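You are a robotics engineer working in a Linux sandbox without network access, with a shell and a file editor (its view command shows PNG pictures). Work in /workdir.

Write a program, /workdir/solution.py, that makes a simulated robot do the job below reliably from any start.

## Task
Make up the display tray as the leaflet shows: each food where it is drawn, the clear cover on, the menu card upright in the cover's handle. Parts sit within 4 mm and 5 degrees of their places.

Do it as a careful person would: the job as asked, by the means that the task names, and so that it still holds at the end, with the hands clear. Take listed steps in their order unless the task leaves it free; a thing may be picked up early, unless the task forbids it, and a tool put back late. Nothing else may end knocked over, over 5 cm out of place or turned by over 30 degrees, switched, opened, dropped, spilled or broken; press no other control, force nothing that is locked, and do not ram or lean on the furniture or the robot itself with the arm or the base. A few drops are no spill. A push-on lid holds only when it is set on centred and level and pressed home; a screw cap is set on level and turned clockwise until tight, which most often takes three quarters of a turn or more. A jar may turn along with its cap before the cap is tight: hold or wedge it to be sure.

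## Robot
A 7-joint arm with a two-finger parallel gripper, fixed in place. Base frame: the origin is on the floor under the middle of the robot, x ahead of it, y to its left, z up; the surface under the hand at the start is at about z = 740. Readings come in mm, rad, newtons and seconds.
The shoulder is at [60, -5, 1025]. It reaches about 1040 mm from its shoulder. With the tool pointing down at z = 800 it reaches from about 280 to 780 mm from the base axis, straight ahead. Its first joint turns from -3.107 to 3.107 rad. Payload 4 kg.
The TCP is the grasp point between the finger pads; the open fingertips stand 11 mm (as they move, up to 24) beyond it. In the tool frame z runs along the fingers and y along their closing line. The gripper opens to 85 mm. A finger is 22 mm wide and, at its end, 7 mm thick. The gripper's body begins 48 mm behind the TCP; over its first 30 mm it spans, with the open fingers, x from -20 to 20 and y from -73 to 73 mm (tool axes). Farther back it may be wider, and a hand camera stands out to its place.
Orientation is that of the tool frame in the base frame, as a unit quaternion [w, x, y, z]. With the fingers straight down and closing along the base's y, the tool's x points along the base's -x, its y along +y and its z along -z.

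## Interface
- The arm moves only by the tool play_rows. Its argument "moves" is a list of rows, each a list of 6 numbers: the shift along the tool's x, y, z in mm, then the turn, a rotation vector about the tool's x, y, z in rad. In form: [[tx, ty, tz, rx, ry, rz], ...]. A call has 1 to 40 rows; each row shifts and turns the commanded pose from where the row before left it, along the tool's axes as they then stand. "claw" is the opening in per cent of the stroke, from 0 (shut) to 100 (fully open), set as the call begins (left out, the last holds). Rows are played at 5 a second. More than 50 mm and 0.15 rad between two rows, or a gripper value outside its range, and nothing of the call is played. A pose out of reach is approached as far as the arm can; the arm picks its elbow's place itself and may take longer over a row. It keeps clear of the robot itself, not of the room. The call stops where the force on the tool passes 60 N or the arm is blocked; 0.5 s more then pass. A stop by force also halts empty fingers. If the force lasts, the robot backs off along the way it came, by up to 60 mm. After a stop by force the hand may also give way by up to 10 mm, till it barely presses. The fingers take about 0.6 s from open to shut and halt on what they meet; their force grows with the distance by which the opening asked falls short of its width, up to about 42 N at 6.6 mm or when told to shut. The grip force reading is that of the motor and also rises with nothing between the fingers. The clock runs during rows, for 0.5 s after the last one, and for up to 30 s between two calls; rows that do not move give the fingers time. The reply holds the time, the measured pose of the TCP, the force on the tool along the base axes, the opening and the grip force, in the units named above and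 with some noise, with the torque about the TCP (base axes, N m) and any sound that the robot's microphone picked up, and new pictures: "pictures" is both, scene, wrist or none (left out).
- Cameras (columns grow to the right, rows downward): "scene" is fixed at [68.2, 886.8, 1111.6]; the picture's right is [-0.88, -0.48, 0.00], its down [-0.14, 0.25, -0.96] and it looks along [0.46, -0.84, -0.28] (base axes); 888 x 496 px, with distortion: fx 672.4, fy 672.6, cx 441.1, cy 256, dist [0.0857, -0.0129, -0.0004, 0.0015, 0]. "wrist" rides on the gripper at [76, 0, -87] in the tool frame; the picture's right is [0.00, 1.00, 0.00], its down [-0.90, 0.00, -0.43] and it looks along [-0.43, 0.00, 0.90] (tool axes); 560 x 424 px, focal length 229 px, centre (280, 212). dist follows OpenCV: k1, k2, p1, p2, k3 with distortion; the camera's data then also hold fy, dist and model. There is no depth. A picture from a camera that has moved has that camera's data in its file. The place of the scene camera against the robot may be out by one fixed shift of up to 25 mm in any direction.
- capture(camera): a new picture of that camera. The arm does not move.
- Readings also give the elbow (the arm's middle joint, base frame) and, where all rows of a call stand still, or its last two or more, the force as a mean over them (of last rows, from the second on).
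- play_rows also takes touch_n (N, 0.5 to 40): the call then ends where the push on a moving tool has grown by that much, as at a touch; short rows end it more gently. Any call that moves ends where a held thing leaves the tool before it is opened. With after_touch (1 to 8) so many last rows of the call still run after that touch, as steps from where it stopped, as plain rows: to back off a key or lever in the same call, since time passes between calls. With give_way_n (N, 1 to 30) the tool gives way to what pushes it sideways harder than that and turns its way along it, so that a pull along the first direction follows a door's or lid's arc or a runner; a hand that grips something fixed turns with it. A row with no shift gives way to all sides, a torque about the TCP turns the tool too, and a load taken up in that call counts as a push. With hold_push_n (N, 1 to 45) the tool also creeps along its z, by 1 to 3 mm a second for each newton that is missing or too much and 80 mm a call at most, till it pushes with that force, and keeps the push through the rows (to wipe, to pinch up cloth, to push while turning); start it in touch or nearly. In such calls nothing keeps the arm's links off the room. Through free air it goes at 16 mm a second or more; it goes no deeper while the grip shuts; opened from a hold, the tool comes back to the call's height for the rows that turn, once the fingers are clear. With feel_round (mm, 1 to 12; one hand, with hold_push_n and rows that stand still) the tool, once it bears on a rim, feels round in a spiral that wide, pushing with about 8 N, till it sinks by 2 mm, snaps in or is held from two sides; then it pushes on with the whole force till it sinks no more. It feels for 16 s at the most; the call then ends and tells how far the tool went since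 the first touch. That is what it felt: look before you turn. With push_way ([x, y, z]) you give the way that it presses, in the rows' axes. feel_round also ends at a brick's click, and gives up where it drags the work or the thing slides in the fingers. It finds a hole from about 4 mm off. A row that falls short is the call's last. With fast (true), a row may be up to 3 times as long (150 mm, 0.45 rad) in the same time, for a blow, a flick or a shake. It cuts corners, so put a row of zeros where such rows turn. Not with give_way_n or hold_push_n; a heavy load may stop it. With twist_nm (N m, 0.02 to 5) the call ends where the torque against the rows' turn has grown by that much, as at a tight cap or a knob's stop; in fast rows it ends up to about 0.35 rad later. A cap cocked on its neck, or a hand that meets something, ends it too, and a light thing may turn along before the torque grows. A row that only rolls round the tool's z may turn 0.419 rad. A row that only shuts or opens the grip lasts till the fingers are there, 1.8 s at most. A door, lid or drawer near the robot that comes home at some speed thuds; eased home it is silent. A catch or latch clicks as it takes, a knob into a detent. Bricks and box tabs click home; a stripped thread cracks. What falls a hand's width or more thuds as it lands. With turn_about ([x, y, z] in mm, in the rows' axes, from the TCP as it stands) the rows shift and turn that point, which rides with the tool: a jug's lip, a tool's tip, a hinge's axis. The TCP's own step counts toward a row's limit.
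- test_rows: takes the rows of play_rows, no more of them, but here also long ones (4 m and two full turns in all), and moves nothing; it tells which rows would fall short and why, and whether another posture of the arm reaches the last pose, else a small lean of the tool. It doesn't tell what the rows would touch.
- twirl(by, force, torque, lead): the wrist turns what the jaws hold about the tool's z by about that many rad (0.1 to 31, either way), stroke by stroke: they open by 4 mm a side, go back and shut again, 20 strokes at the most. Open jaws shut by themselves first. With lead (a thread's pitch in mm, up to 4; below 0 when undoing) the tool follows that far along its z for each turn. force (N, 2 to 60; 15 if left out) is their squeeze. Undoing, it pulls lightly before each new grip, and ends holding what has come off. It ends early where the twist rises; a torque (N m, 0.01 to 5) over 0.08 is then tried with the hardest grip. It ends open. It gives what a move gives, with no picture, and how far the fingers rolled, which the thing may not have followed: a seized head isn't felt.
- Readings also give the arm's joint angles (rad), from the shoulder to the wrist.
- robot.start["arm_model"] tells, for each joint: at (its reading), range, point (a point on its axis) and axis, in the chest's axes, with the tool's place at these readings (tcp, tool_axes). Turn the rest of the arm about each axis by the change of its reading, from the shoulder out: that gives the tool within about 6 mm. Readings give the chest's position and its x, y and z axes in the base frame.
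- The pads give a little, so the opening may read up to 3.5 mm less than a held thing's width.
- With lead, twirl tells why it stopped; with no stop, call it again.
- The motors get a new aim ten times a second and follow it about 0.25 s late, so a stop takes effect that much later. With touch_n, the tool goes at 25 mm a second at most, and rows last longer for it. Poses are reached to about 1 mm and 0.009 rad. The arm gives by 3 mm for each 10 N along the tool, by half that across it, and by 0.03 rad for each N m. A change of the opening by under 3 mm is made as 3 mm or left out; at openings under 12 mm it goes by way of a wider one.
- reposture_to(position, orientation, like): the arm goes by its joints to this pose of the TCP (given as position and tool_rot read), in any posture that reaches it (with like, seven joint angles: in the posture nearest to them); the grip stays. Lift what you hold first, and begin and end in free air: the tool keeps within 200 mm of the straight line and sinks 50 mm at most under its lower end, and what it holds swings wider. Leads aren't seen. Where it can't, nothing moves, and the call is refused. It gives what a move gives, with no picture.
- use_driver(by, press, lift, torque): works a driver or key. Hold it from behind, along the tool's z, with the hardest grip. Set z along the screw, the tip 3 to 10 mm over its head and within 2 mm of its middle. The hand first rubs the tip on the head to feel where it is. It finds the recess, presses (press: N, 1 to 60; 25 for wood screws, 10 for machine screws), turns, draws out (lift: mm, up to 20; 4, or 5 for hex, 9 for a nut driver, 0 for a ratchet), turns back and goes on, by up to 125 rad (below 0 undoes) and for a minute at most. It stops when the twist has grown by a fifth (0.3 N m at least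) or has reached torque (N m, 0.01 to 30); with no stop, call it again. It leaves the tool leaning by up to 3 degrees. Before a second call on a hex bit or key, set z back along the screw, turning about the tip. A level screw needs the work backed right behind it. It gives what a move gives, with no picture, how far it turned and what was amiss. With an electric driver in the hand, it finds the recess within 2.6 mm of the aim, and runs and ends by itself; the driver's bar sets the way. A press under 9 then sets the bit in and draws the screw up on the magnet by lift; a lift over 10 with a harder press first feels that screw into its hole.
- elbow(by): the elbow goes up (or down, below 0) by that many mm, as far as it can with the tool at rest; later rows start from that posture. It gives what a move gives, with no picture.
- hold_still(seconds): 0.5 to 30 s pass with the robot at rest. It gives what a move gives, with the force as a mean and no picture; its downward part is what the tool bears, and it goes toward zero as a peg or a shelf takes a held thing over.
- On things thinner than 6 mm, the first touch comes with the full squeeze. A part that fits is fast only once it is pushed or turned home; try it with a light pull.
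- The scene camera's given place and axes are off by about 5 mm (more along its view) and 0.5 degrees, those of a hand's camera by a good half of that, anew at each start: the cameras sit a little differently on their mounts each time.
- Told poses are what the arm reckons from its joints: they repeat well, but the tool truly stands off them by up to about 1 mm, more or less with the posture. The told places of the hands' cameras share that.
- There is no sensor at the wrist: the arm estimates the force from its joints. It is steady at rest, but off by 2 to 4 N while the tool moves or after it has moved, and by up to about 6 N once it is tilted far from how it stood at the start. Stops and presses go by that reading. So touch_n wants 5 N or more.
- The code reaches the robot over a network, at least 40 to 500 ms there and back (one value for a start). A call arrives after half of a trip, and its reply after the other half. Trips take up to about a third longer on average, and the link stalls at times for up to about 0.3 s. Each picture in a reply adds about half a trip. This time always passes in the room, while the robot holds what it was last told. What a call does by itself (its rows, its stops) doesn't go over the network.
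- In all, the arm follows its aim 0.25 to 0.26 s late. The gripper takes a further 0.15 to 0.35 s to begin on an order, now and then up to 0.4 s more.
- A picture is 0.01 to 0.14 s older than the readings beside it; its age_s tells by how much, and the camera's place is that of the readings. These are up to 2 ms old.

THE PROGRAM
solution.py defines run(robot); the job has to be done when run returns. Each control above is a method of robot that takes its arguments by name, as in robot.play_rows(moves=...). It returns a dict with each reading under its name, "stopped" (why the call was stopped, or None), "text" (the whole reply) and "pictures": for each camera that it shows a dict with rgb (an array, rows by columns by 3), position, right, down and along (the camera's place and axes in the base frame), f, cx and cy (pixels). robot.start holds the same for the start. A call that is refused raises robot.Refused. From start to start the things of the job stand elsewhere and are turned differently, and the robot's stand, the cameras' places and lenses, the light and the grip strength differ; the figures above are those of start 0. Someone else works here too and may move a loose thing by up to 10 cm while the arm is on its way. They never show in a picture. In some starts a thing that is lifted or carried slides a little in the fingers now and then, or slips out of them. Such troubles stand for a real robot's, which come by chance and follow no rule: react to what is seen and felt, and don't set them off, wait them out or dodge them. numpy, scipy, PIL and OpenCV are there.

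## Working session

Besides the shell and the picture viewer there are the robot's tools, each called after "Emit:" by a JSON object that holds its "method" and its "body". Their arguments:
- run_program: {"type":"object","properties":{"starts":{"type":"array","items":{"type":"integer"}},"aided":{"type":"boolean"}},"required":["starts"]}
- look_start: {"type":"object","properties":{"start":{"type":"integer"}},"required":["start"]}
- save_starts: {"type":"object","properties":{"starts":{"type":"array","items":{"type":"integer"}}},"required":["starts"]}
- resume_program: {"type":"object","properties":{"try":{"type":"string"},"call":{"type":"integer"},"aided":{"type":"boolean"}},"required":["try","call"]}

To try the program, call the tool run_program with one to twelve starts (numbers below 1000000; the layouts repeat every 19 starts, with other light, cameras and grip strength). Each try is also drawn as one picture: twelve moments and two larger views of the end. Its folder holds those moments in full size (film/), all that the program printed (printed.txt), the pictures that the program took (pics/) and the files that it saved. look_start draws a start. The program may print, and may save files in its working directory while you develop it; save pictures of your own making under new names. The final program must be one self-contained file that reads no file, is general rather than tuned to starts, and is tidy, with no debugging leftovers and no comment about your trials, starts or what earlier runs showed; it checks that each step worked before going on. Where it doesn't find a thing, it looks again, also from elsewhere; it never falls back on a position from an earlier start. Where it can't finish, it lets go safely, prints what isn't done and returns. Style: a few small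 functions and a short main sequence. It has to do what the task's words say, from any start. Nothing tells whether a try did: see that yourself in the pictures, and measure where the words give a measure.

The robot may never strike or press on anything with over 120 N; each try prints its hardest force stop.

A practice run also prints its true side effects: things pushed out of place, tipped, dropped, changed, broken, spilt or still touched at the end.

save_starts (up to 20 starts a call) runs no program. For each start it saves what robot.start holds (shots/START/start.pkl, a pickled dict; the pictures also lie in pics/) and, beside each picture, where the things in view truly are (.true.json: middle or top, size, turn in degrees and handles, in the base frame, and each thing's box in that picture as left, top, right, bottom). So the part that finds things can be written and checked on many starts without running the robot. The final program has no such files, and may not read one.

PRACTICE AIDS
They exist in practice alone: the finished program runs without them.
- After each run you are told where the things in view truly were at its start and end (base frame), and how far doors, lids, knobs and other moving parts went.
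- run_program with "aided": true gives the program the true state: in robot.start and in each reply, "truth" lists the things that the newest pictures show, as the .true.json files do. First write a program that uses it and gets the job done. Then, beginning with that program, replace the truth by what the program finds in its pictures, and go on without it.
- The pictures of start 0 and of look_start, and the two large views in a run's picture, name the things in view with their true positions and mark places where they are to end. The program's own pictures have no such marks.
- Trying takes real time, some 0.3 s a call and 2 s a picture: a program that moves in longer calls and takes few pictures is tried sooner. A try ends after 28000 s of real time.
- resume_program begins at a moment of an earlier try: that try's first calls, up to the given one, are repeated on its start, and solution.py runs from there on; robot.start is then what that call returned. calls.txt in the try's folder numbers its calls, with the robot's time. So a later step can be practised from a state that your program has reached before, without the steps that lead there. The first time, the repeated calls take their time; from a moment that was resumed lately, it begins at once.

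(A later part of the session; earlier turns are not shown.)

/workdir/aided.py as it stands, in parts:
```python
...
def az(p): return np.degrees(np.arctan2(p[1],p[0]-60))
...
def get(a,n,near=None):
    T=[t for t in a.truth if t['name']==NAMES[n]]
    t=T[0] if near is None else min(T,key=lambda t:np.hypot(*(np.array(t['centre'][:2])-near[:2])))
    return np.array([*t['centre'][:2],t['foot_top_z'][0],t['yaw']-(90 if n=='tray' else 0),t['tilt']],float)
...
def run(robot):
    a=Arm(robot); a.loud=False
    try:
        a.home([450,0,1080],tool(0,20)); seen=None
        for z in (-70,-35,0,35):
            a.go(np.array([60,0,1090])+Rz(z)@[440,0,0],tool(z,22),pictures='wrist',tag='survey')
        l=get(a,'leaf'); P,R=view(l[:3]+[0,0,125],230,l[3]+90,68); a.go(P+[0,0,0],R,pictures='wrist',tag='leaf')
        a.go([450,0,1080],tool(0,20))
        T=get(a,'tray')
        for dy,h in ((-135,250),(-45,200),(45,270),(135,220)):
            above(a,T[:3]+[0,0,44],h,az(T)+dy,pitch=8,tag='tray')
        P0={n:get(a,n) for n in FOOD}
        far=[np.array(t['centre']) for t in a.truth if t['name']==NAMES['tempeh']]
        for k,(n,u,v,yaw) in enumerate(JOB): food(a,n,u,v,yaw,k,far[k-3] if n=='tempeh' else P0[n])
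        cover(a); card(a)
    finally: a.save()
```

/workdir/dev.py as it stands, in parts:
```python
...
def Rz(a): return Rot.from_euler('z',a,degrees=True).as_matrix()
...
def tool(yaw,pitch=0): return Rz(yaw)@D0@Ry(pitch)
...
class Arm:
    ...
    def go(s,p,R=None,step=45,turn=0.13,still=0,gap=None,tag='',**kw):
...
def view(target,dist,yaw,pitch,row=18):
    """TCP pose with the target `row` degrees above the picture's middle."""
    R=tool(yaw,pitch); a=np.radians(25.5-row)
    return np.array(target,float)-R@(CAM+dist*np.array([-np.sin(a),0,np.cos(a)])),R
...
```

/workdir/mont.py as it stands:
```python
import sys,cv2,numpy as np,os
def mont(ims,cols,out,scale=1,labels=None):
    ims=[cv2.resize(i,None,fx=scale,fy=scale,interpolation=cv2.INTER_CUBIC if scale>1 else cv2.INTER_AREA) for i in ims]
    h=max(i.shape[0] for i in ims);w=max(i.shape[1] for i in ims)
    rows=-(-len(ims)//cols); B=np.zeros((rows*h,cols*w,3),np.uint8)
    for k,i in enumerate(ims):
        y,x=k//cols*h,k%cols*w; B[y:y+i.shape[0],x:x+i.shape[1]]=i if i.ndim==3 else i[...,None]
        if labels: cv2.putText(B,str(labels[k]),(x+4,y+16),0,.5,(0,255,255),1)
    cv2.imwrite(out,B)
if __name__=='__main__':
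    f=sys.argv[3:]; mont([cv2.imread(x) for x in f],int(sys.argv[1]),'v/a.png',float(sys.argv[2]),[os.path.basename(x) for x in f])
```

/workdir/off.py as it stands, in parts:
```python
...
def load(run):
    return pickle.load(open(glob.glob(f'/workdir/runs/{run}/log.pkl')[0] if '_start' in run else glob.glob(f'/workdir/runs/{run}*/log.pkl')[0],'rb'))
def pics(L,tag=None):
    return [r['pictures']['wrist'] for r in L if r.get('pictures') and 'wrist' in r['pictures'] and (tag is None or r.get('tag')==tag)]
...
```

View /workdir/v/a.png

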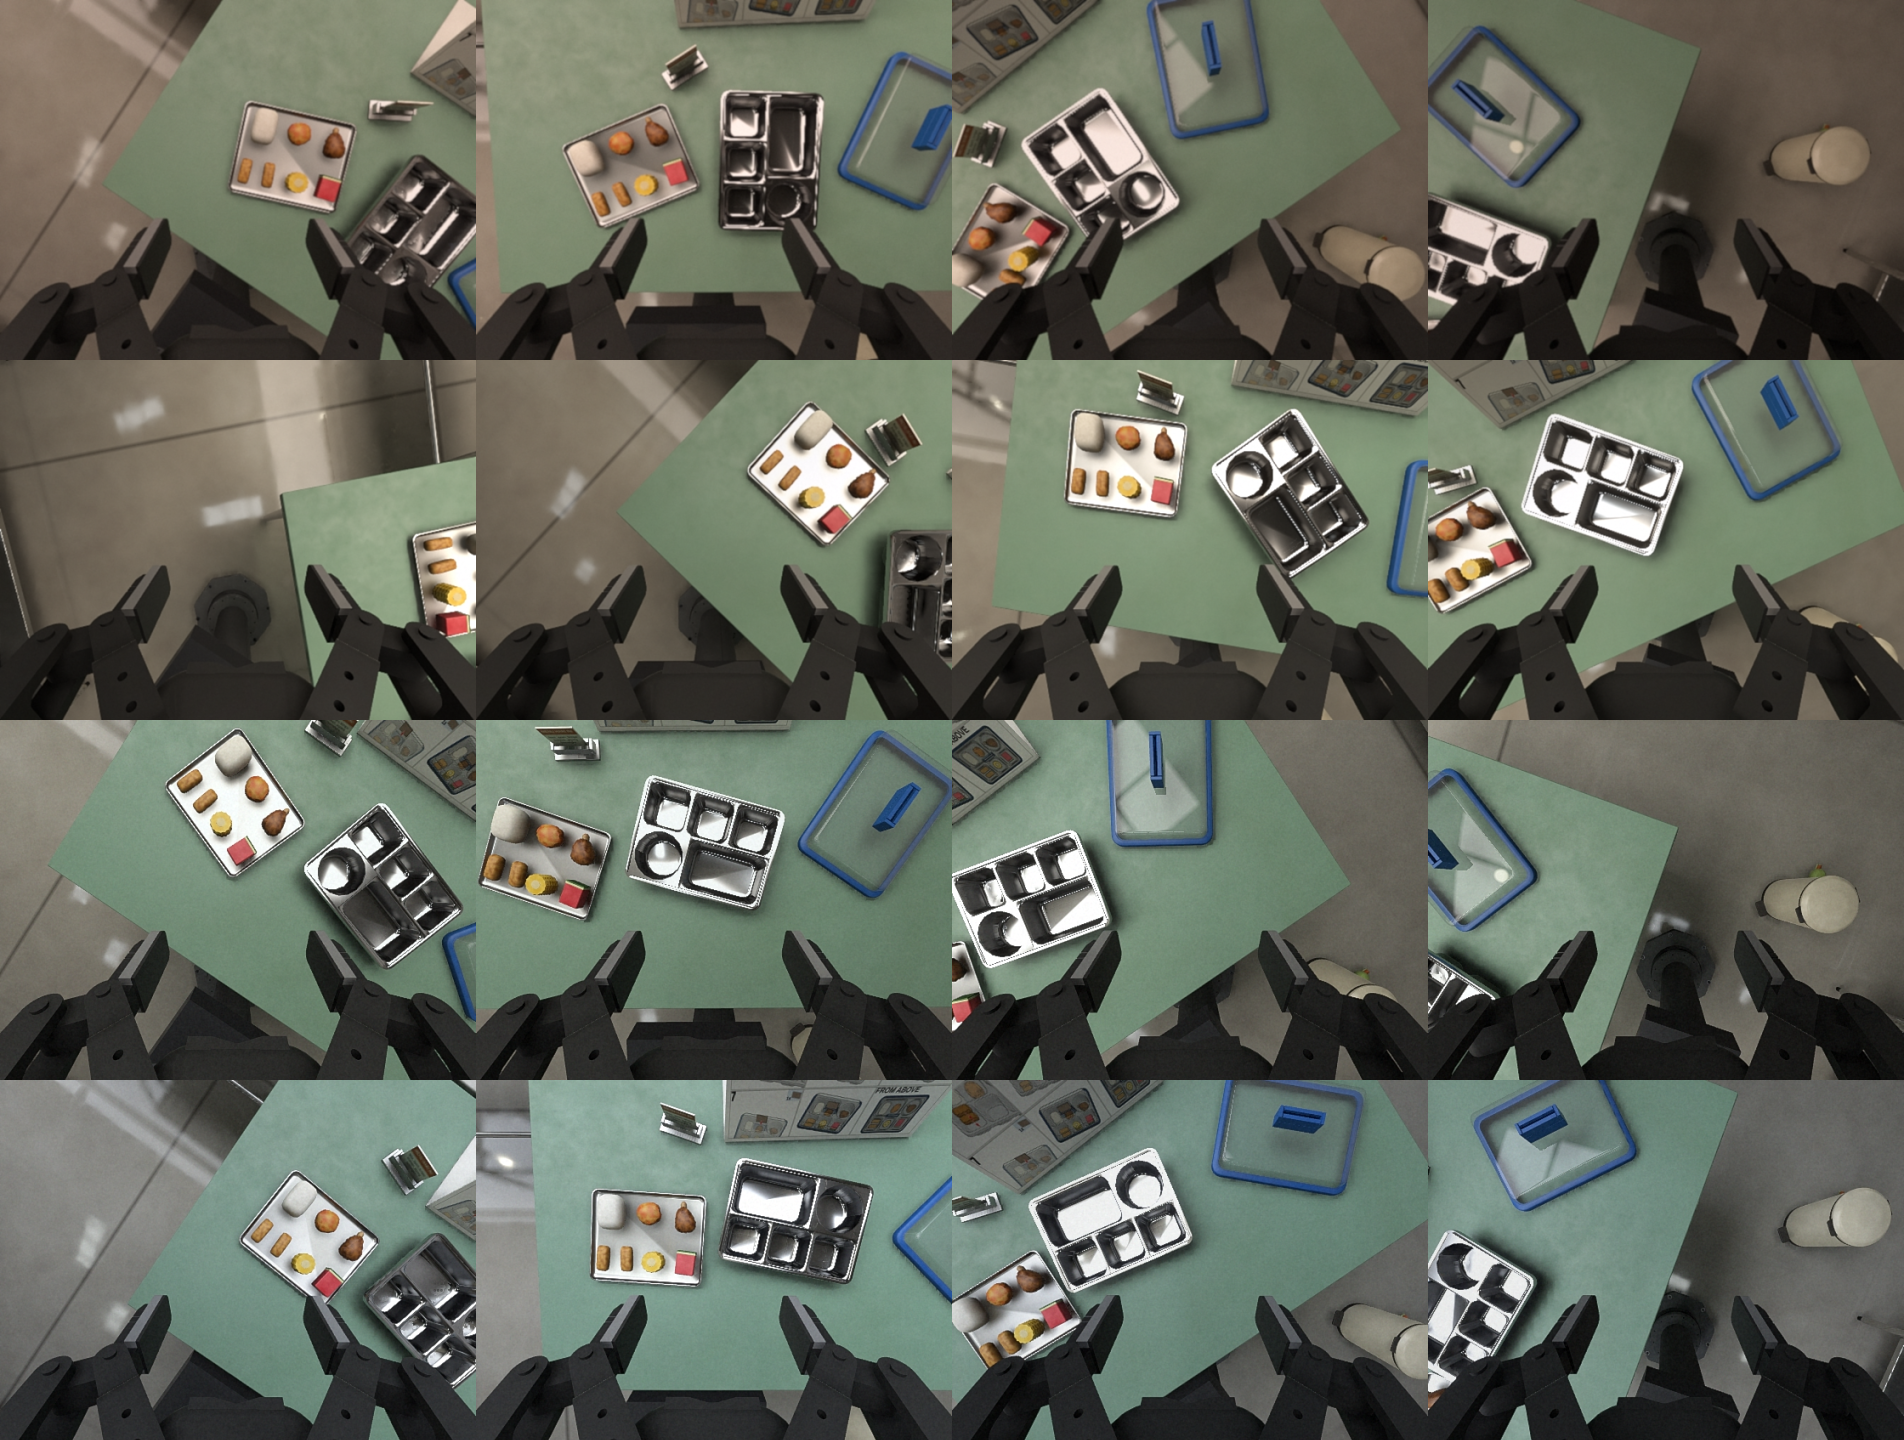

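```bash
cd /workdir; python - <<'E'
s=open('aided.py').read()
s=s.replace("l=get(a,'leaf'); P,R=view(l[:3]+[0,0,125],230,l[3]+90,68); a.go(P+[0,0,0],R,pictures='wrist',tag='leaf')","T=get(a,'tray'); d=max(600,np.hypot(T[0]-60,T[1])+120); a.go(np.array([60,0,930])+Rz(az(T)-3)@[d,0,0],tool(az(T)-3,62),pictures='wrist',tag='leaf')")
s=s.replace("Rz(z)@[440,0,0],tool(z,22)","Rz(z)@[480,0,0],tool(z,28)")
open('aided.py','w').write(s)
E
```

```text
(no output)
```

Emit:
{"method": "run_program", "body": {"starts": [3,4,5,7,8,9], "aided": true}}

```text
start 3: the program ran to its end; ended at 275 s after 132 calls; force stops 1, the hardest at 72 N; side effects: none; picture: runs/017_start3/film.png
truly, at the start (base frame, mm): display tray middle [595.0, -70.0, 763.0], turned -95.0 degrees; rice block middle [571.0, 429.0, 763.0], turned 1.0 degrees; vegetable fritter middle [576.0, 347.0, 755.0], turned -69.0 degrees; fried chicken piece middle [574.0, 266.0, 759.0], turned 8.0 degrees; tempeh finger middle [467.0, 446.0, 753.0], turned -1.0 degrees; tempeh finger middle [470.0, 393.0, 753.0], turned 4.0 degrees; corn round middle [469.0, 328.0, 761.0], turned -89.0 degrees; watermelon block middle [473.0, 257.0, 757.0], turned -93.0 degrees; clear tray cover middle [640.0, -391.0, 776.0], turned 98.0 degrees; menu card middle [783.0, 185.0, 778.0], turned -88.0 degrees
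truly, at the end (base frame, mm): display tray middle [596.0, -69.0, 763.0], turned -95.0 degrees; rice block middle [681.0, -121.0, 762.0], turned -95.0 degrees; vegetable fritter middle [606.0, -113.0, 754.0], turned -95.0 degrees; fried chicken piece middle [511.0, -107.0, 758.0], turned -35.0 degrees; tempeh finger middle [689.0, -43.0, 753.0], turned -5.0 degrees; tempeh finger middle [691.0, -12.0, 753.0], turned -4.0 degrees; corn round middle [601.0, -18.0, 760.0], turned -46.0 degrees; watermelon block middle [512.0, -11.0, 756.0], turned -5.0 degrees; clear tray cover middle [599.0, -70.0, 813.0], turned 85.0 degrees; menu card middle [600.0, -68.0, 865.0], turned 175.0 degrees; leaflet middle [929.0, -10.0, 873.0], turned -90.0 degrees; card stand middle [784.0, 185.0, 751.0], turned 2.0 degrees
fritter t175 p0 (40.3, 6.7) (40.3, 6.7) (-0 1 -1 0 1) (-1 1 -2 0 1) F2 placed (0 -1 0 0 0) tray (0 0 0)
rice    t0 p0 (51.7, 7.0) (51.7, 8.5) (0 0 1 0 0) (-1 1 -3 -1 0) F4 placed (-0 2 0 -1 0) tray (0 0 0)
chicken t-2 p0 (45.2, 10.1) (45.2, 9.8) (0 0 1 0 0) (-2 -0 0 0 0) F1 placed (-1 -0 0 0 0) tray (0 0 0)
tempeh  t0 p0 (24.8, 7.2) (24.8, 7.1) (0 0 1 0 0) (-1 -0 0 0 0) F-0 placed (-1 -0 0 0 0) tray (0 0 0)
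   pushed [ -89.4  -33.9    3.  -180.     0. ] tray [0. 0. 0.]
tempeh  t0 p0 (24.8, 9.2) (24.8, 9.5) (0 0 0 -1 0) (-1 0 -1 0 0) F-0 placed (-1 -0 0 1 0) tray (0 1 0)
melon   t90 p0 (38.3, 7.5) (38.3, 7.5) (0 0 0 0 0) (-0 -0 -1 0 0) F2 placed (-0 -0 0 0 0) tray (0 0 0)
corn    t128 p0 (46.1, 16.7) (45.5, 16.1) (0 0 0 0 0) (-0 -0 -1 -3 0) F1 placed (-0 -1 0 -2 0) tray (0 0 0)
cover p0 over [  1.    0.1  69.  -90.    0. ]
  placed [  1.    0.1  37.  -90.    0. ]
card pitch 6 70.0 20.2
  lift [ 0.  0. 21.  0.  0.]
  over [ 1.   0.1 -1.  90.   2. ] 70.0
  touch [ -0.2   0.2 -13. ] [ 1.1 -0.9 95.   0.   2. ]
  placed [ 1.1 -0.9 95.   0.   2. ]
  !go  err [ 4.  1. 18.] 20.0 stopped in row 2: the force on the tool passed its
  !go  err [  2.   2. -32.] 6.8 stopped in row 1: the held thing left the tool; th
  !go card:placed2 err [-0.  0.  0.] 85.1 {'stops so far': '1, the hardest at 72 N'}
  regrip 4.0 [-3.9 -1.3 95.   0.   5. ] [-3.9 -1.3 95.   0.   5. ]
  !go card:side err [-0.  0. -1.] 85.1 {'stops so far': '1, the hardest at 72 N'}

start 4: the program did not end by itself; ended at 9548 s after 5916 calls; force stops 0; side effects: none; picture: runs/017_start4/film.png
truly, at the start (base frame, mm): display tray middle [511.0, -93.0, 763.0], turned 73.0 degrees; rice block middle [551.0, 345.0, 763.0], turned 22.0 degrees; vegetable fritter middle [585.0, 271.0, 755.0], turned -48.0 degrees; fried chicken piece middle [612.0, 194.0, 759.0], turned 29.0 degrees; tempeh finger middle [447.0, 323.0, 753.0], turned 20.0 degrees; tempeh finger middle [470.0, 274.0, 753.0], turned 25.0 degrees; corn round middle [492.0, 214.0, 761.0], turned -68.0 degrees; watermelon block middle [522.0, 148.0, 757.0], turned -72.0 degrees; clear tray cover middle [589.0, -445.0, 776.0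], turned -28.0 degrees; menu card middle [770.0, 27.0, 778.0], turned -97.0 degrees
truly, at the end (base frame, mm): display tray middle [511.0, -93.0, 763.0], turned 73.0 degrees; rice block middle [551.0, 345.0, 763.0], turned 22.0 degrees; vegetable fritter middle [585.0, 271.0, 755.0], turned -48.0 degrees; fried chicken piece middle [612.0, 194.0, 759.0], turned 29.0 degrees; tempeh finger middle [447.0, 323.0, 753.0], turned 20.0 degrees; tempeh finger middle [470.0, 274.0, 753.0], turned 25.0 degrees; corn round middle [492.0, 214.0, 761.0], turned -68.0 degrees; watermelon block middle [522.0, 148.0, 757.0], turned -72.0 degrees; clear tray cover middle [589.0, -445.0, 776.0], turned -28.0 degrees; menu card middle [770.0, 27.0, 778.0], turned -97.0 degrees; portion pan middle [533.0, 253.0, 746.0], turned -68.0 degrees; card stand middle [771.0, 26.0, 751.0], turned -7.0 degrees
8.4
  !go fritter:top err [  2. -89.  15.] 85.2 {'out of reach, approached as far as the arm can':
  !go fritter:hover err [-44. -28.  23.] 64.4 {'out of reach, approached as far as the arm can':
  !go fritter:down err [-44. -28.  73.] 64.4 {'out of reach, approached as far as the arm can':
  !go  err [-44. -28.  73.] 53.2 {'out of reach, approached as far as the arm can':
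  !go  err [-44. -28.  73.] 38.4 {'out of reach, approached as far as the arm can':
  !go fritter:lift err [-44. -28.  -2.] 38.4 {'out of reach, approached as far as the arm can':
SLIP fritter [-33.1  40.7 -72.6 -33.1   0. ] [0. 0. 0. 0. 0.] None 38.4
  !go fritter:top err [  2. -89.  15.] 84.8 {'out of reach, approached as far as the arm can':
  !go fritter:hover err [-44. -28.  23.] 64.0 {'out of reach, approached as far as the arm can':
  !go fritter:down err [-44. -28.  73.] 64.0 {'out of reach, approached as far as the arm can':
  !go  err [-44. -28.  73.] 54.0 {'out of reach, approached as far as the arm can':
  !go  err [-44. -28.  73.] 38.0 {'out of reach, approached as far as the arm can':
  !go fritter:lift err [-44. -28.  -2.] 38.0 {'out of reach, approached as far as the arm can':
SLIP fritter [-33.1  40.7 -72.6 -33.1   0. ] [0. 0. 0. 0. 0.] None 38.0
  !go fritter:top err [  2. -89.  15.] 85.2 {'out of reach, approached as far as the arm can':
  !go fritter:hover err [-44. -28.  23.] 64.4 {'out of reach, approached as far as the arm can':
  !go fritter:down err [-44. -28.  73.] 64.4 {'out of reach, approached as far as the arm can':
  !go  err [-44. -28.  73.] 53.2 {'out of reach, approached as far as the arm can':
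  !go  err [-44. -28.  73.] 38.4 {'out of reach, approached as far as the arm can':
  !go fritter:lift err [-44. -28.  -2.] 38.4 {'out of reach, approached as far as the arm can':
SLIP fritter [-33.1  40.7 -72.6 -33.1   0. ] [0. 0. 0. 0. 0.] None 38.4
  !go fritter:top err [  2. -89.  15.] 85.2 {'out of reach, approached as far as the arm can':
  !go fritter:hover err [-44. -28.  23.] 64.4 {'out of reach, approached as far as the arm can':
  !go fritter:down err [-44. -28.  73.] 64.4 {'out of reach, approached as far as the arm can':
  !go  err [-44. -28.  73.] 53.2 {'out of reach, approached as far as the arm can':
  !go  err [-44. -28.  73.] 38.4 {'out of reach, approached as far as the arm can':
  !go fritter:lift err [-44. -28.  -2.] 38.4 {'out of reach, approached as far as the arm can':
SLIP fritter [-33.1  40.7 -72.6 -33.1   0. ] [0. 0. 0. 0. 0.] None 38.4

start 5: the program ran to its end; ended at 269 s after 132 calls; force stops 1, the hardest at 62 N; side effects: none; picture: runs/017_start5/film.png
truly, at the start (base frame, mm): display tray middle [579.0, 43.0, 763.0], turned -86.0 degrees; rice block middle [624.0, 433.0, 763.0], turned -14.0 degrees; vegetable fritter middle [608.0, 353.0, 755.0], turned -84.0 degrees; fried chicken piece middle [585.0, 275.0, 759.0], turned -7.0 degrees; tempeh finger middle [528.0, 477.0, 753.0], turned -16.0 degrees; tempeh finger middle [517.0, 424.0, 753.0], turned -11.0 degrees; corn round middle [500.0, 362.0, 761.0], turned -104.0 degrees; watermelon block middle [485.0, 292.0, 757.0], turned -108.0 degrees; clear tray cover middle [484.0, -294.0, 776.0], turned 111.0 degrees; menu card middle [734.0, 353.0, 778.0], turned -99.0 degrees
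truly, at the end (base frame, mm): display tray middle [578.0, 44.0, 763.0], turned -86.0 degrees; rice block middle [669.0, 8.0, 762.0], turned -85.0 degrees; vegetable fritter middle [594.0, 1.0, 754.0], turned -86.0 degrees; fried chicken piece middle [498.0, -5.0, 758.0], turned -26.0 degrees; tempeh finger middle [665.0, 85.0, 753.0], turned 4.0 degrees; tempeh finger middle [662.0, 116.0, 753.0], turned 4.0 degrees; corn round middle [573.0, 96.0, 760.0], turned -59.0 degrees; watermelon block middle [485.0, 90.0, 756.0], turned 4.0 degrees; clear tray cover middle [580.0, 46.0, 813.0], turned 94.0 degrees; menu card middle [582.0, 44.0, 865.0], turned 4.0 degrees; leaflet middle [883.0, -24.0, 873.0], turned -84.0 degrees; card stand middle [735.0, 353.0, 751.0], turned -9.0 degrees; portion pan middle [555.0, 369.0, 746.0], turned -104.0 degrees
fritter t175 p0 (40.3, 5.6) (40.3, 5.2) (-0 1 -1 0 0) (-1 0 -1 0 0) F2 placed (0 0 0 -1 0) tray (-1 0 0)
rice    t0 p0 (51.4, 6.7) (51.4, 7.2) (1 -0 -2 0 1) (-0 -1 -1 0 0) F1 placed (1 0 0 0 0) tray (0 0 0)
chicken t-2 p0 (45.1, 9.3) (45.1, 9.0) (-1 0 -1 0 0) (0 1 0 0 0) F0 placed (-0 -1 0 0 0) tray (0 0 0)
tempeh  t0 p0 (24.8, 7.9) (24.8, 7.9) (0 0 0 -1 0) (1 -0 0 -1 0) F2 placed (-0 -0 0 0 0) tray (0 0 0)
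   pushed [ -88.7  -34.9    3.  -180.     0. ] tray [0. 0. 0.]
tempeh  t0 p0 (24.8, 7.1) (24.8, 7.4) (0 0 0 0 0) (0 -0 -1 0 0) F2 placed (0 0 0 0 0) tray (0 1 0)
melon   t90 p0 (38.5, 7.6) (38.5, 8.0) (0 0 0 0 0) (-1 2 0 0 0) F2 placed (2 -1 0 0 0) tray (0 0 0)
corn    t154 p0 (45.5, 14.4) (45.5, 14.6) (-1 1 0 1 0) (-1 1 1 0 0) F2 placed (1 -1 0 1 0) tray (0 0 0)
cover p0 over [  1.   -0.1  69.  -90.    0. ]
  placed [ -0.1  -1.   37.  -90.    0. ]
card pitch 11 69.9 16.6
  lift [ 0. -1. 22.  0.  0.]
  over [  0.1   1.    0.  -90.    2. ] 69.9
  touch [ -1.   -0.3 -13.6] [   0.9   -1.1   95.  -180.     2. ]
  placed [   1.1    0.9   95.  -180.     5. ]
  !go card:regrip err [ 1.  1. 18.] 0.0 stopped in row 5: the force on the tool passed its
  !go  err [ 2.  0. 15.] 20.4 {'stops so far': '1, the hardest at 62 N'}
  !go  err [ -2.  -1. -17.] 17.0 stopped in row 3: the held thing left the tool; th
  !go card:placed2 err [0. 0. 0.] 84.7 {'stops so far': '1, the hardest at 62 N'}
  regrip 0.0 [  -4.     0.3   95.  -180.     5. ] [  -4.     0.3   95.  -180.     5. ]
  !go card:side err [ 0.  0. -1.] 84.7 {'stops so far': '1, the hardest at 62 N'}

start 7: the program ran to its end; ended at 313 s after 145 calls; force stops 1, the hardest at 63 N; side effects: none; picture: runs/017_start7/film.png
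truly, at the start (base frame, mm): display tray middle [681.0, -112.0, 763.0], turned -176.0 degrees; rice block middle [622.0, 304.0, 763.0], turned 7.0 degrees; vegetable fritter middle [635.0, 223.0, 755.0], turned -63.0 degrees; fried chicken piece middle [641.0, 142.0, 759.0], turned 14.0 degrees; tempeh finger middle [516.0, 311.0, 753.0], turned 5.0 degrees; tempeh finger middle [525.0, 257.0, 753.0], turned 10.0 degrees; corn round middle [531.0, 194.0, 761.0], turned -83.0 degrees; watermelon block middle [542.0, 122.0, 757.0], turned -87.0 degrees; clear tray cover middle [569.0, -470.0, 776.0], turned 93.0 degrees; menu card middle [750.0, 177.0, 778.0], turned -105.0 degrees; portion pan middle [580.0, 220.0, 746.0], turned -83.0 degrees
truly, at the end (base frame, mm): display tray middle [682.0, -111.0, 763.0], turned -176.0 degrees; rice block middle [646.0, -201.0, 762.0], turned 4.0 degrees; vegetable fritter middle [636.0, -127.0, 754.0], turned -177.0 degrees; fried chicken piece middle [632.0, -31.0, 758.0], turned -116.0 degrees; tempeh finger middle [722.0, -198.0, 753.0], turned -85.0 degrees; tempeh finger middle [754.0, -195.0, 753.0], turned -86.0 degrees; corn round middle [733.0, -107.0, 760.0], turned -99.0 degrees; watermelon block middle [726.0, -18.0, 756.0], turned -86.0 degrees; clear tray cover middle [684.0, -112.0, 813.0], turned 4.0 degrees; menu card middle [685.0, -113.0, 865.0], turned -86.0 degrees; leaflet middle [919.0, -214.0, 873.0], turned -88.0 degrees; card stand middle [751.0, 176.0, 751.0], turned -15.0 degrees; portion pan middle [580.0, 220.0, 746.0], turned -83.0 degrees
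fritter t175 p0 (40.3, 5.7) (40.3, 5.4) (-1 1 -1 0 0) (2 0 -1 -1 2) F2 placed (0 3 0 -1 0) tray (0 1 0)
rice    t0 p0 (51.2, 8.7) (51.2, 8.7) (1 1 0 0 0) (-1 1 -1 0 0) F-0 placed (1 -1 0 0 0) tray (0 0 0)
chicken t-2 p0 (45.2, 10.6) (45.2, 10.1) (-1 -0 0 -1 0) (-0 0 0 0 0) F-0 placed (-0 -0 0 -1 0) tray (0 0 0)
  !go tempeh:lift err [ -1.  -0. -28.] 22.1 stopped in row 2: the held thing left the tool; th
SLIP tempeh [ -0.6   1.  -47.   -0.    0. ] [0. 1. 0. 0. 0.] stopped in row 2: the held thing left the tool; the commanded pose is now the measured one 22.1
SLIP tempeh [  7.1  -0.4 -80.   -5.   27. ] [-7. -1. -5. -5. 27.] None 21.3
tempeh  t0 p0 (24.4, 10.0) (24.4, 9.6) (0 0 -1 0 0) (-0 0 -1 0 0) F3 placed (-0 1 0 0 0) tray (0 0 0)
   pushed [ -89.6  -33.8    3.  -179.     0. ] tray [0. 0. 0.]
tempeh  t0 p3 (24.4, 11.4) (24.4, 11.0) (-0 1 -0 0 0) (0 -0 0 0 1) F1 placed (0 1 0 0 0) tray (1 0 0)
melon   t90 p0 (38.7, 7.2) (38.7, 7.2) (1 1 0 0 0) (1 1 0 0 0) F0 placed (1 1 0 0 0) tray (0 0 0)
corn    t102 p0 (44.7, 14.5) (44.7, 14.7) (1 0 0 0 0) (1 0 -2 -0 0) F1 placed (0 -0 0 -0 0) tray (0 0 0)
cover p0 over [  2.1   0.9  68.  -89.    0. ]
  placed [  1.9  -1.1  37.  -90.    0. ]
card pitch 0 69.9 17.7
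  lift [ 0.  1. 21.  0.  0.]
  over [  0.1   1.   -2.  -90.    2. ] 69.9
  touch [ -0.5   0.9 -13.4] [   3.    -0.2   95.  -180.     2. ]
  placed [   3.1    0.8   95.  -180.     5. ]
  !go  err [ 5.  0. 18.] 20.0 stopped in row 3: the force on the tool passed its
  !go  err [ 0.  1. -2.] 6.8 {'stops so far': '1, the hardest at 63 N'}
  !go card:placed2 err [ 0.  1. -2.] 85.3 {'stops so far': '1, the hardest at 63 N'}
  regrip 0.0 [   1.9   -1.1   95.  -180.     2. ] [  -2.2   -2.9   95.  -180.     3. ]
  !go card:side err [ 0. -0. -3.] 85.3 {'stops so far': '1, the hardest at 63 N'}
  !go card:side err [ 0.  0. -2.] 85.3 {'stops so far': '1, the hardest at 63 N'}

start 8: the program ran to its end; ended at 292 s after 133 calls; force stops 1, the hardest at 62 N; side effects: none; picture: runs/017_start8/film.png
truly, at the start (base frame, mm): display tray middle [540.0, 45.0, 763.0], turned 68.0 degrees; rice block middle [585.0, 510.0, 763.0], turned 2.0 degrees; vegetable fritter middle [592.0, 429.0, 755.0], turned -68.0 degrees; fried chicken piece middle [591.0, 347.0, 759.0], turned 9.0 degrees; tempeh finger middle [480.0, 526.0, 753.0], turned 0.0 degrees; tempeh finger middle [484.0, 472.0, 753.0], turned 5.0 degrees; corn round middle [485.0, 408.0, 761.0], turned -88.0 degrees; watermelon block middle [490.0, 336.0, 757.0], turned -92.0 degrees; clear tray cover middle [650.0, -312.0, 776.0], turned 80.0 degrees; menu card middle [704.0, 389.0, 778.0], turned -116.0 degrees; portion pan middle [536.0, 430.0, 746.0], turned -88.0 degrees
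truly, at the end (base frame, mm): display tray middle [540.0, 44.0, 763.0], turned 68.0 degrees; rice block middle [474.0, 115.0, 762.0], turned 68.0 degrees; vegetable fritter middle [544.0, 87.0, 754.0], turned 68.0 degrees; fried chicken piece middle [634.0, 53.0, 758.0], turned 129.0 degrees; tempeh finger middle [445.0, 47.0, 753.0], turned -23.0 degrees; tempeh finger middle [432.0, 18.0, 753.0], turned -23.0 degrees; corn round middle [520.0, -4.0, 760.0], turned -61.0 degrees; watermelon block middle [603.0, -37.0, 756.0], turned 158.0 degrees; clear tray cover middle [541.0, 42.0, 813.0], turned 68.0 degrees; menu card middle [542.0, 40.0, 865.0], turned -22.0 degrees; leaflet middle [897.0, 61.0, 873.0], turned -91.0 degrees; portion pan middle [536.0, 430.0, 746.0], turned -88.0 degrees; card stand middle [705.0, 389.0, 751.0], turned -26.0 degrees
fritter t-5 p0 (40.3, 7.4) (40.3, 6.8) (0 -1 -1 0 0) (2 -1 -2 0 0) F2 placed (0 -3 0 0 0) tray (1 0 0)
rice    t0 p6 (51.5, 7.5) (51.5, 7.6) (0 -1 0 0 0) (2 -0 0 0 0) F-2 placed (-0 -1 0 0 0) tray (0 0 0)
chicken t-2 p0 (45.1, 8.6) (45.1, 8.2) (-0 -0 -1 1 0) (1 1 -1 1 0) F0 placed (0 -1 0 1 0) tray (0 0 0)
tempeh  t0 p0 (24.8, 7.6) (24.8, 7.7) (0 0 0 0 0) (2 0 -1 0 0) F1 placed (-1 -2 0 1 0) tray (0 0 -1)
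   pushed [-89.5 -34.7   3.    0.    0. ] tray [0. 0. 0.]
tempeh  t0 p0 (24.8, 7.9) (24.8, 8.2) (0 -1 0 0 0) (2 -1 -1 0 0) F-1 placed (-2 1 0 -1 0) tray (-1 -1 1)
melon   t90 p0 (38.7, 8.8) (38.7, 8.5) (-0 -1 0 0 0) (0 -1 0 0 0) F1 placed (-1 -1 0 0 0) tray (0 0 0)
corn    t128 p0 (46.1, 14.8) (46.1, 14.7) (0 0 0 0 0) (1 2 0 -0 0) F-1 placed (-1 -1 0 -0 0) tray (0 0 0)
cover p0 over [ 2.2 -0.2 69.  90.   0. ]
  placed [ 1.3 -0.6 37.  90.   0. ]
card pitch 13 70.1 17.2
  lift [-1.  0. 22.  0.  0.]
  over [ -1.7   1.5   0.  -90.    2. ] 70.1
  touch [ -0.3   0.8 -13. ] [ 0.7 -1.9 95.   0.   2. ]
  placed [ 1.1 -2.8 95.   0.   2. ]
  !go card:regrip err [ 2.  4. 18.] 9.9 stopped in row 5: the force on the tool passed its
  !go  err [ 4.  1. 16.] 18.9 {'stops so far': '1, the hardest at 62 N'}
  !go  err [ -3.  -2. -19.] 19.2 stopped in row 3: the held thing left the tool; th
  !go card:placed2 err [-0.  0. -0.] 84.8 {'stops so far': '1, the hardest at 62 N'}
  regrip 9.9 [ 4.5 -0.4 95.   0.   2. ] [ 3.4 -3.  95.   0.   5. ]
  !go card:side err [ 0. -1. -1.] 84.8 {'stops so far': '1, the hardest at 62 N'}
  !go card:side err [-0.  0. -0.] 84.8 {'stops so far': '1, the hardest at 62 N'}

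start 9: the program ran to its end; ended at 286 s after 132 calls; force stops 1, the hardest at 72 N; side effects: none; picture: runs/017_start9/film.png
truly, at the start (base frame, mm): display tray middle [625.0, -115.0, 763.0], turned 91.0 degrees; rice block middle [568.0, 266.0, 763.0], turned 0.0 degrees; vegetable fritter middle [572.0, 184.0, 755.0], turned -70.0 degrees; fried chicken piece middle [568.0, 103.0, 759.0], turned 7.0 degrees; tempeh finger middle [464.0, 285.0, 753.0], turned -2.0 degrees; tempeh finger middle [466.0, 231.0, 753.0], turned 3.0 degrees; corn round middle [464.0, 167.0, 761.0], turned -90.0 degrees; watermelon block middle [467.0, 95.0, 757.0], turned -94.0 degrees; clear tray cover middle [560.0, -478.0, 776.0], turned 39.0 degrees; menu card middle [706.0, 165.0, 778.0], turned -87.0 degrees; portion pan middle [516.0, 187.0, 746.0], turned -90.0 degrees
truly, at the end (base frame, mm): display tray middle [627.0, -115.0, 763.0], turned 91.0 degrees; rice block middle [537.0, -75.0, 762.0], turned -89.0 degrees; vegetable fritter middle [612.0, -72.0, 754.0], turned 91.0 degrees; fried chicken piece middle [707.0, -68.0, 758.0], turned 151.0 degrees; tempeh finger middle [539.0, -150.0, 753.0], turned 1.0 degrees; tempeh finger middle [539.0, -182.0, 753.0], turned 1.0 degrees; corn round middle [626.0, -167.0, 760.0], turned 168.0 degrees; watermelon block middle [716.0, -165.0, 756.0], turned -179.0 degrees; clear tray cover middle [629.0, -116.0, 813.0], turned 91.0 degrees; menu card middle [629.0, -117.0, 865.0], turned -179.0 degrees; leaflet middle [916.0, -91.0, 873.0], turned -90.0 degrees; card stand middle [707.0, 165.0, 751.0], turned 3.0 degrees; portion pan middle [516.0, 187.0, 746.0], turned -90.0 degrees
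fritter t175 p0 (40.8, 7.5) (40.4, 7.5) (-0 1 -1 0 0) (-0 0 0 0 0) F2 placed (0 0 0 0 0) tray (0 0 0)
rice    t0 p0 (51.6, 8.3) (51.6, 8.4) (0 0 1 0 0) (-1 -1 0 0 0) F0 placed (-1 -0 0 0 0) tray (0 0 0)
chicken t-2 p0 (45.2, 11.5) (45.2, 11.1) (-0 1 0 0 0) (-4 -0 -1 -1 0) F-1 placed (-2 1 0 0 0) tray (0 0 0)
tempeh  t0 p0 (24.8, 9.0) (24.8, 9.2) (1 -0 1 0 0) (-0 0 -1 -1 0) F0 placed (0 1 0 0 0) tray (0 0 0)
   pushed [-87.6 -33.5   3.    0.    0. ] tray [0. 0. 0.]
tempeh  t0 p0 (24.8, 9.2) (24.8, 8.7) (0 0 1 0 0) (-1 0 0 0 0) F-1 placed (-0 0 0 0 0) tray (0 0 0)
melon   t90 p0 (38.4, 7.9) (38.4, 8.3) (-0 -1 0 0 0) (-0 -1 -6 0 1) F6 placed (-1 -0 0 0 0) tray (0 0 0)
corn    t102 p0 (44.9, 14.9) (44.9, 15.6) (0 0 0 0 0) (0 -1 0 1 0) F0 placed (-2 -1 0 -0 0) tray (0 0 0)
cover p0 over [-1.  1. 69. 90.  0.]
  placed [ 0.  0. 37. 90.  0.]
card pitch 0 69.9 17.7
  lift [ 0.  0. 22.  0.  0.]
  over [ 0.  0. -1. 90.  2.] 69.9
  touch [ -0.1  -0.2 -12.9] [   0.    0.   95. -180.    2.]
  placed [   0.    0.   95. -180.    2.]
  !go  err [ 3. -3. 20.] 9.2 stopped in row 2: the force on the tool passed its
  !go  err [-2. -0. -4.] 6.0 {'stops so far': '1, the hardest at 72 N'}
  !go card:placed2 err [-2.  0. -4.] 85.2 {'stops so far': '1, the hardest at 72 N'}
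  regrip 6.4 [   4.    -1.1   95.  -180.     1. ] [   2.   -2.   95. -180.    2.]
  !go card:side err [-2.  0. -4.] 85.2 {'stops so far': '1, the hardest at 72 N'}
```

```bash
cd /workdir; du -sh runs/017_start4; ls runs/017_start4 | head; head -c 2500 runs/017_start4/printed.txt; echo; head -20 runs/017_start4/calls.txt | cut -c1-220; df -h . | tail -1; grep -n "hover2" aided.py | cut -c1-200; grep -n "R=tool(best(c\[3\],c))" aided.py | cut -c1-160
```

```text
2.1G	runs/017_start4
calls.txt
film
film.png
log.pkl
pics
printed.txt
solution.py
  !go tray err [-64.  31.  78.] 85.2 {'out of reach, approached as far as the arm can':
  !go fritter:top err [  1. -89.  14.] 85.2 {'out of reach, approached as far as the arm can':
  !go fritter:hover err [-44. -28.  23.] 64.0 {'out of reach, approached as far as the arm can':
  !go fritter:down err [-44. -28.  73.] 64.0 {'out of reach, approached as far as the arm can':
  !go  err [-44. -28.  73.] 53.2 {'out of reach, approached as far as the arm can':
  !go  err [-44. -28.  73.] 38.4 {'out of reach, approached as far as the arm can':
  !go fritter:lift err [-44. -28.  -2.] 38.4 {'out of reach, approached as far as the arm can':
SLIP fritter [-33.1  40.7 -72.6 -33.1   0. ] [0. 0. 0. 0. 0.] None 38.4
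  !go fritter:top err [  2. -89.  15.] 85.2 {'out of reach, approached as far as the arm can':
  !go fritter:hover err [-44. -28.  23.] 64.4 {'out of reach, approached as far as the arm can':
  !go fritter:down err [-44. -28.  73.] 64.4 {'out of reach, approached as far as the arm can':
  !go  err [-44. -28.  73.] 53.2 {'out of reach, approached as far as the arm can':
  !go  err [-44. -28.  73.] 38.4 {'out of reach, approached as far as the arm can':
  !go fritter:lift err [-44. -28.  -2.] 38.4 {'out of reach, approached as far as the arm can':
SLIP fritter [-33.1  40.7 -72.6 -33.1   0. ] [0. 0. 0. 0. 0.] None 38.4
  !go fritter:top err [  2. -89.  15.] 85.2 {'out of reach, approached as far as the arm can':
  !go fritter:hover err [-44. -28.  23.] 64.4 {'out of reach, approached as far as the arm can':
  !go fritter:down err [-44. -28.  73.] 64.4 {'out of reach, approached as far as the arm can':
  !go  err [-44. -28.  73.] 53.2 {'out of reach, approached as far as the arm can':
  !go  err [-44. -28.  73.] 38.4 {'out of reach, approached as far as the arm can':
  !go fritter:lift err [-44. -28.  -2.] 38.4 {'out of reach, approached as far as the arm can':
SLIP fritter [-33.1  40.7 -72.6 -33.1   0. ] [0. 0. 0. 0. 0.] None 38.4
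  !go fritter:top err [  2. -89.  15.] 85.2 {'out of reach, approached as far as the arm can':
  !go fritter:hover err [-44. -28.  23.] 64.4 {'out of reach, approached as far as the arm can':
  !go fritter:down err [-44. -28.  73.] 64.4 {'out of reach, approached as far as the arm can':
  !go  err [-44. -28.  73.] 53.2 {'out of reach, approached as far as the arm can':
  !go  err [-44. -28.  73.] 38.4 {'out of reach, approached as far as the arm can':
  !go fritter:lift err [-44. -28.  -2.] 38.4 {'out of reach, approached as far as th
1 9.1 s reposture_to
2 13.2 s play_rows
3 16.5 s play_rows
4 19.0 s play_rows
5 22.3 s play_rows
6 28.0 s play_rows
7 34.2 s play_rows
8 37.5 s play_rows
9 39.2 s play_rows
10 43.0 s play_rows
11 46.8 s play_rows
12 52.5 s play_rows
13 54.4 s play_rows
14 55.7 s play_rows
15 57.5 s play_rows
16 59.1 s play_rows
17 60.2 s play_rows
18 62.5 s play_rows
19 64.3 s play_rows
20 65.6 s play_rows
/dev/vda        252G  5.3G   76G   7% /
120:    a.go(P+[0,0,40],R,pictures='wrist',tag='card:hover2'); a.go(P,R,step=10); r=a.go(P,R,gap=0,still=4,pictures='wrist',tag='card:regrip'); x=inT(get(a,'tray'),get(a,'card'))
119:    R=tool(best(c[3],c)); P=np.r_[c[:2],c[2]+118-18+tip(3)]
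```

```bash
cd /workdir; cat > t.py <<'E'
from off import *
ims=[];lab=[]
for run in (3,5,7,8,9):
    L=load('017_start%d'%run)
    ims+=[d['rgb'][...,::-1] for d in pics(L,'leaf')]; lab.append(run)
L=load('017_start7')
ims+=[d['rgb'][...,::-1] for d in pics(L,'card:side')+pics(L,'card:regrip')+pics(L,'card:placed')]
mont(ims,3,'v/a.png',1.1)
E
python t.py
```

```text
(no output)
```

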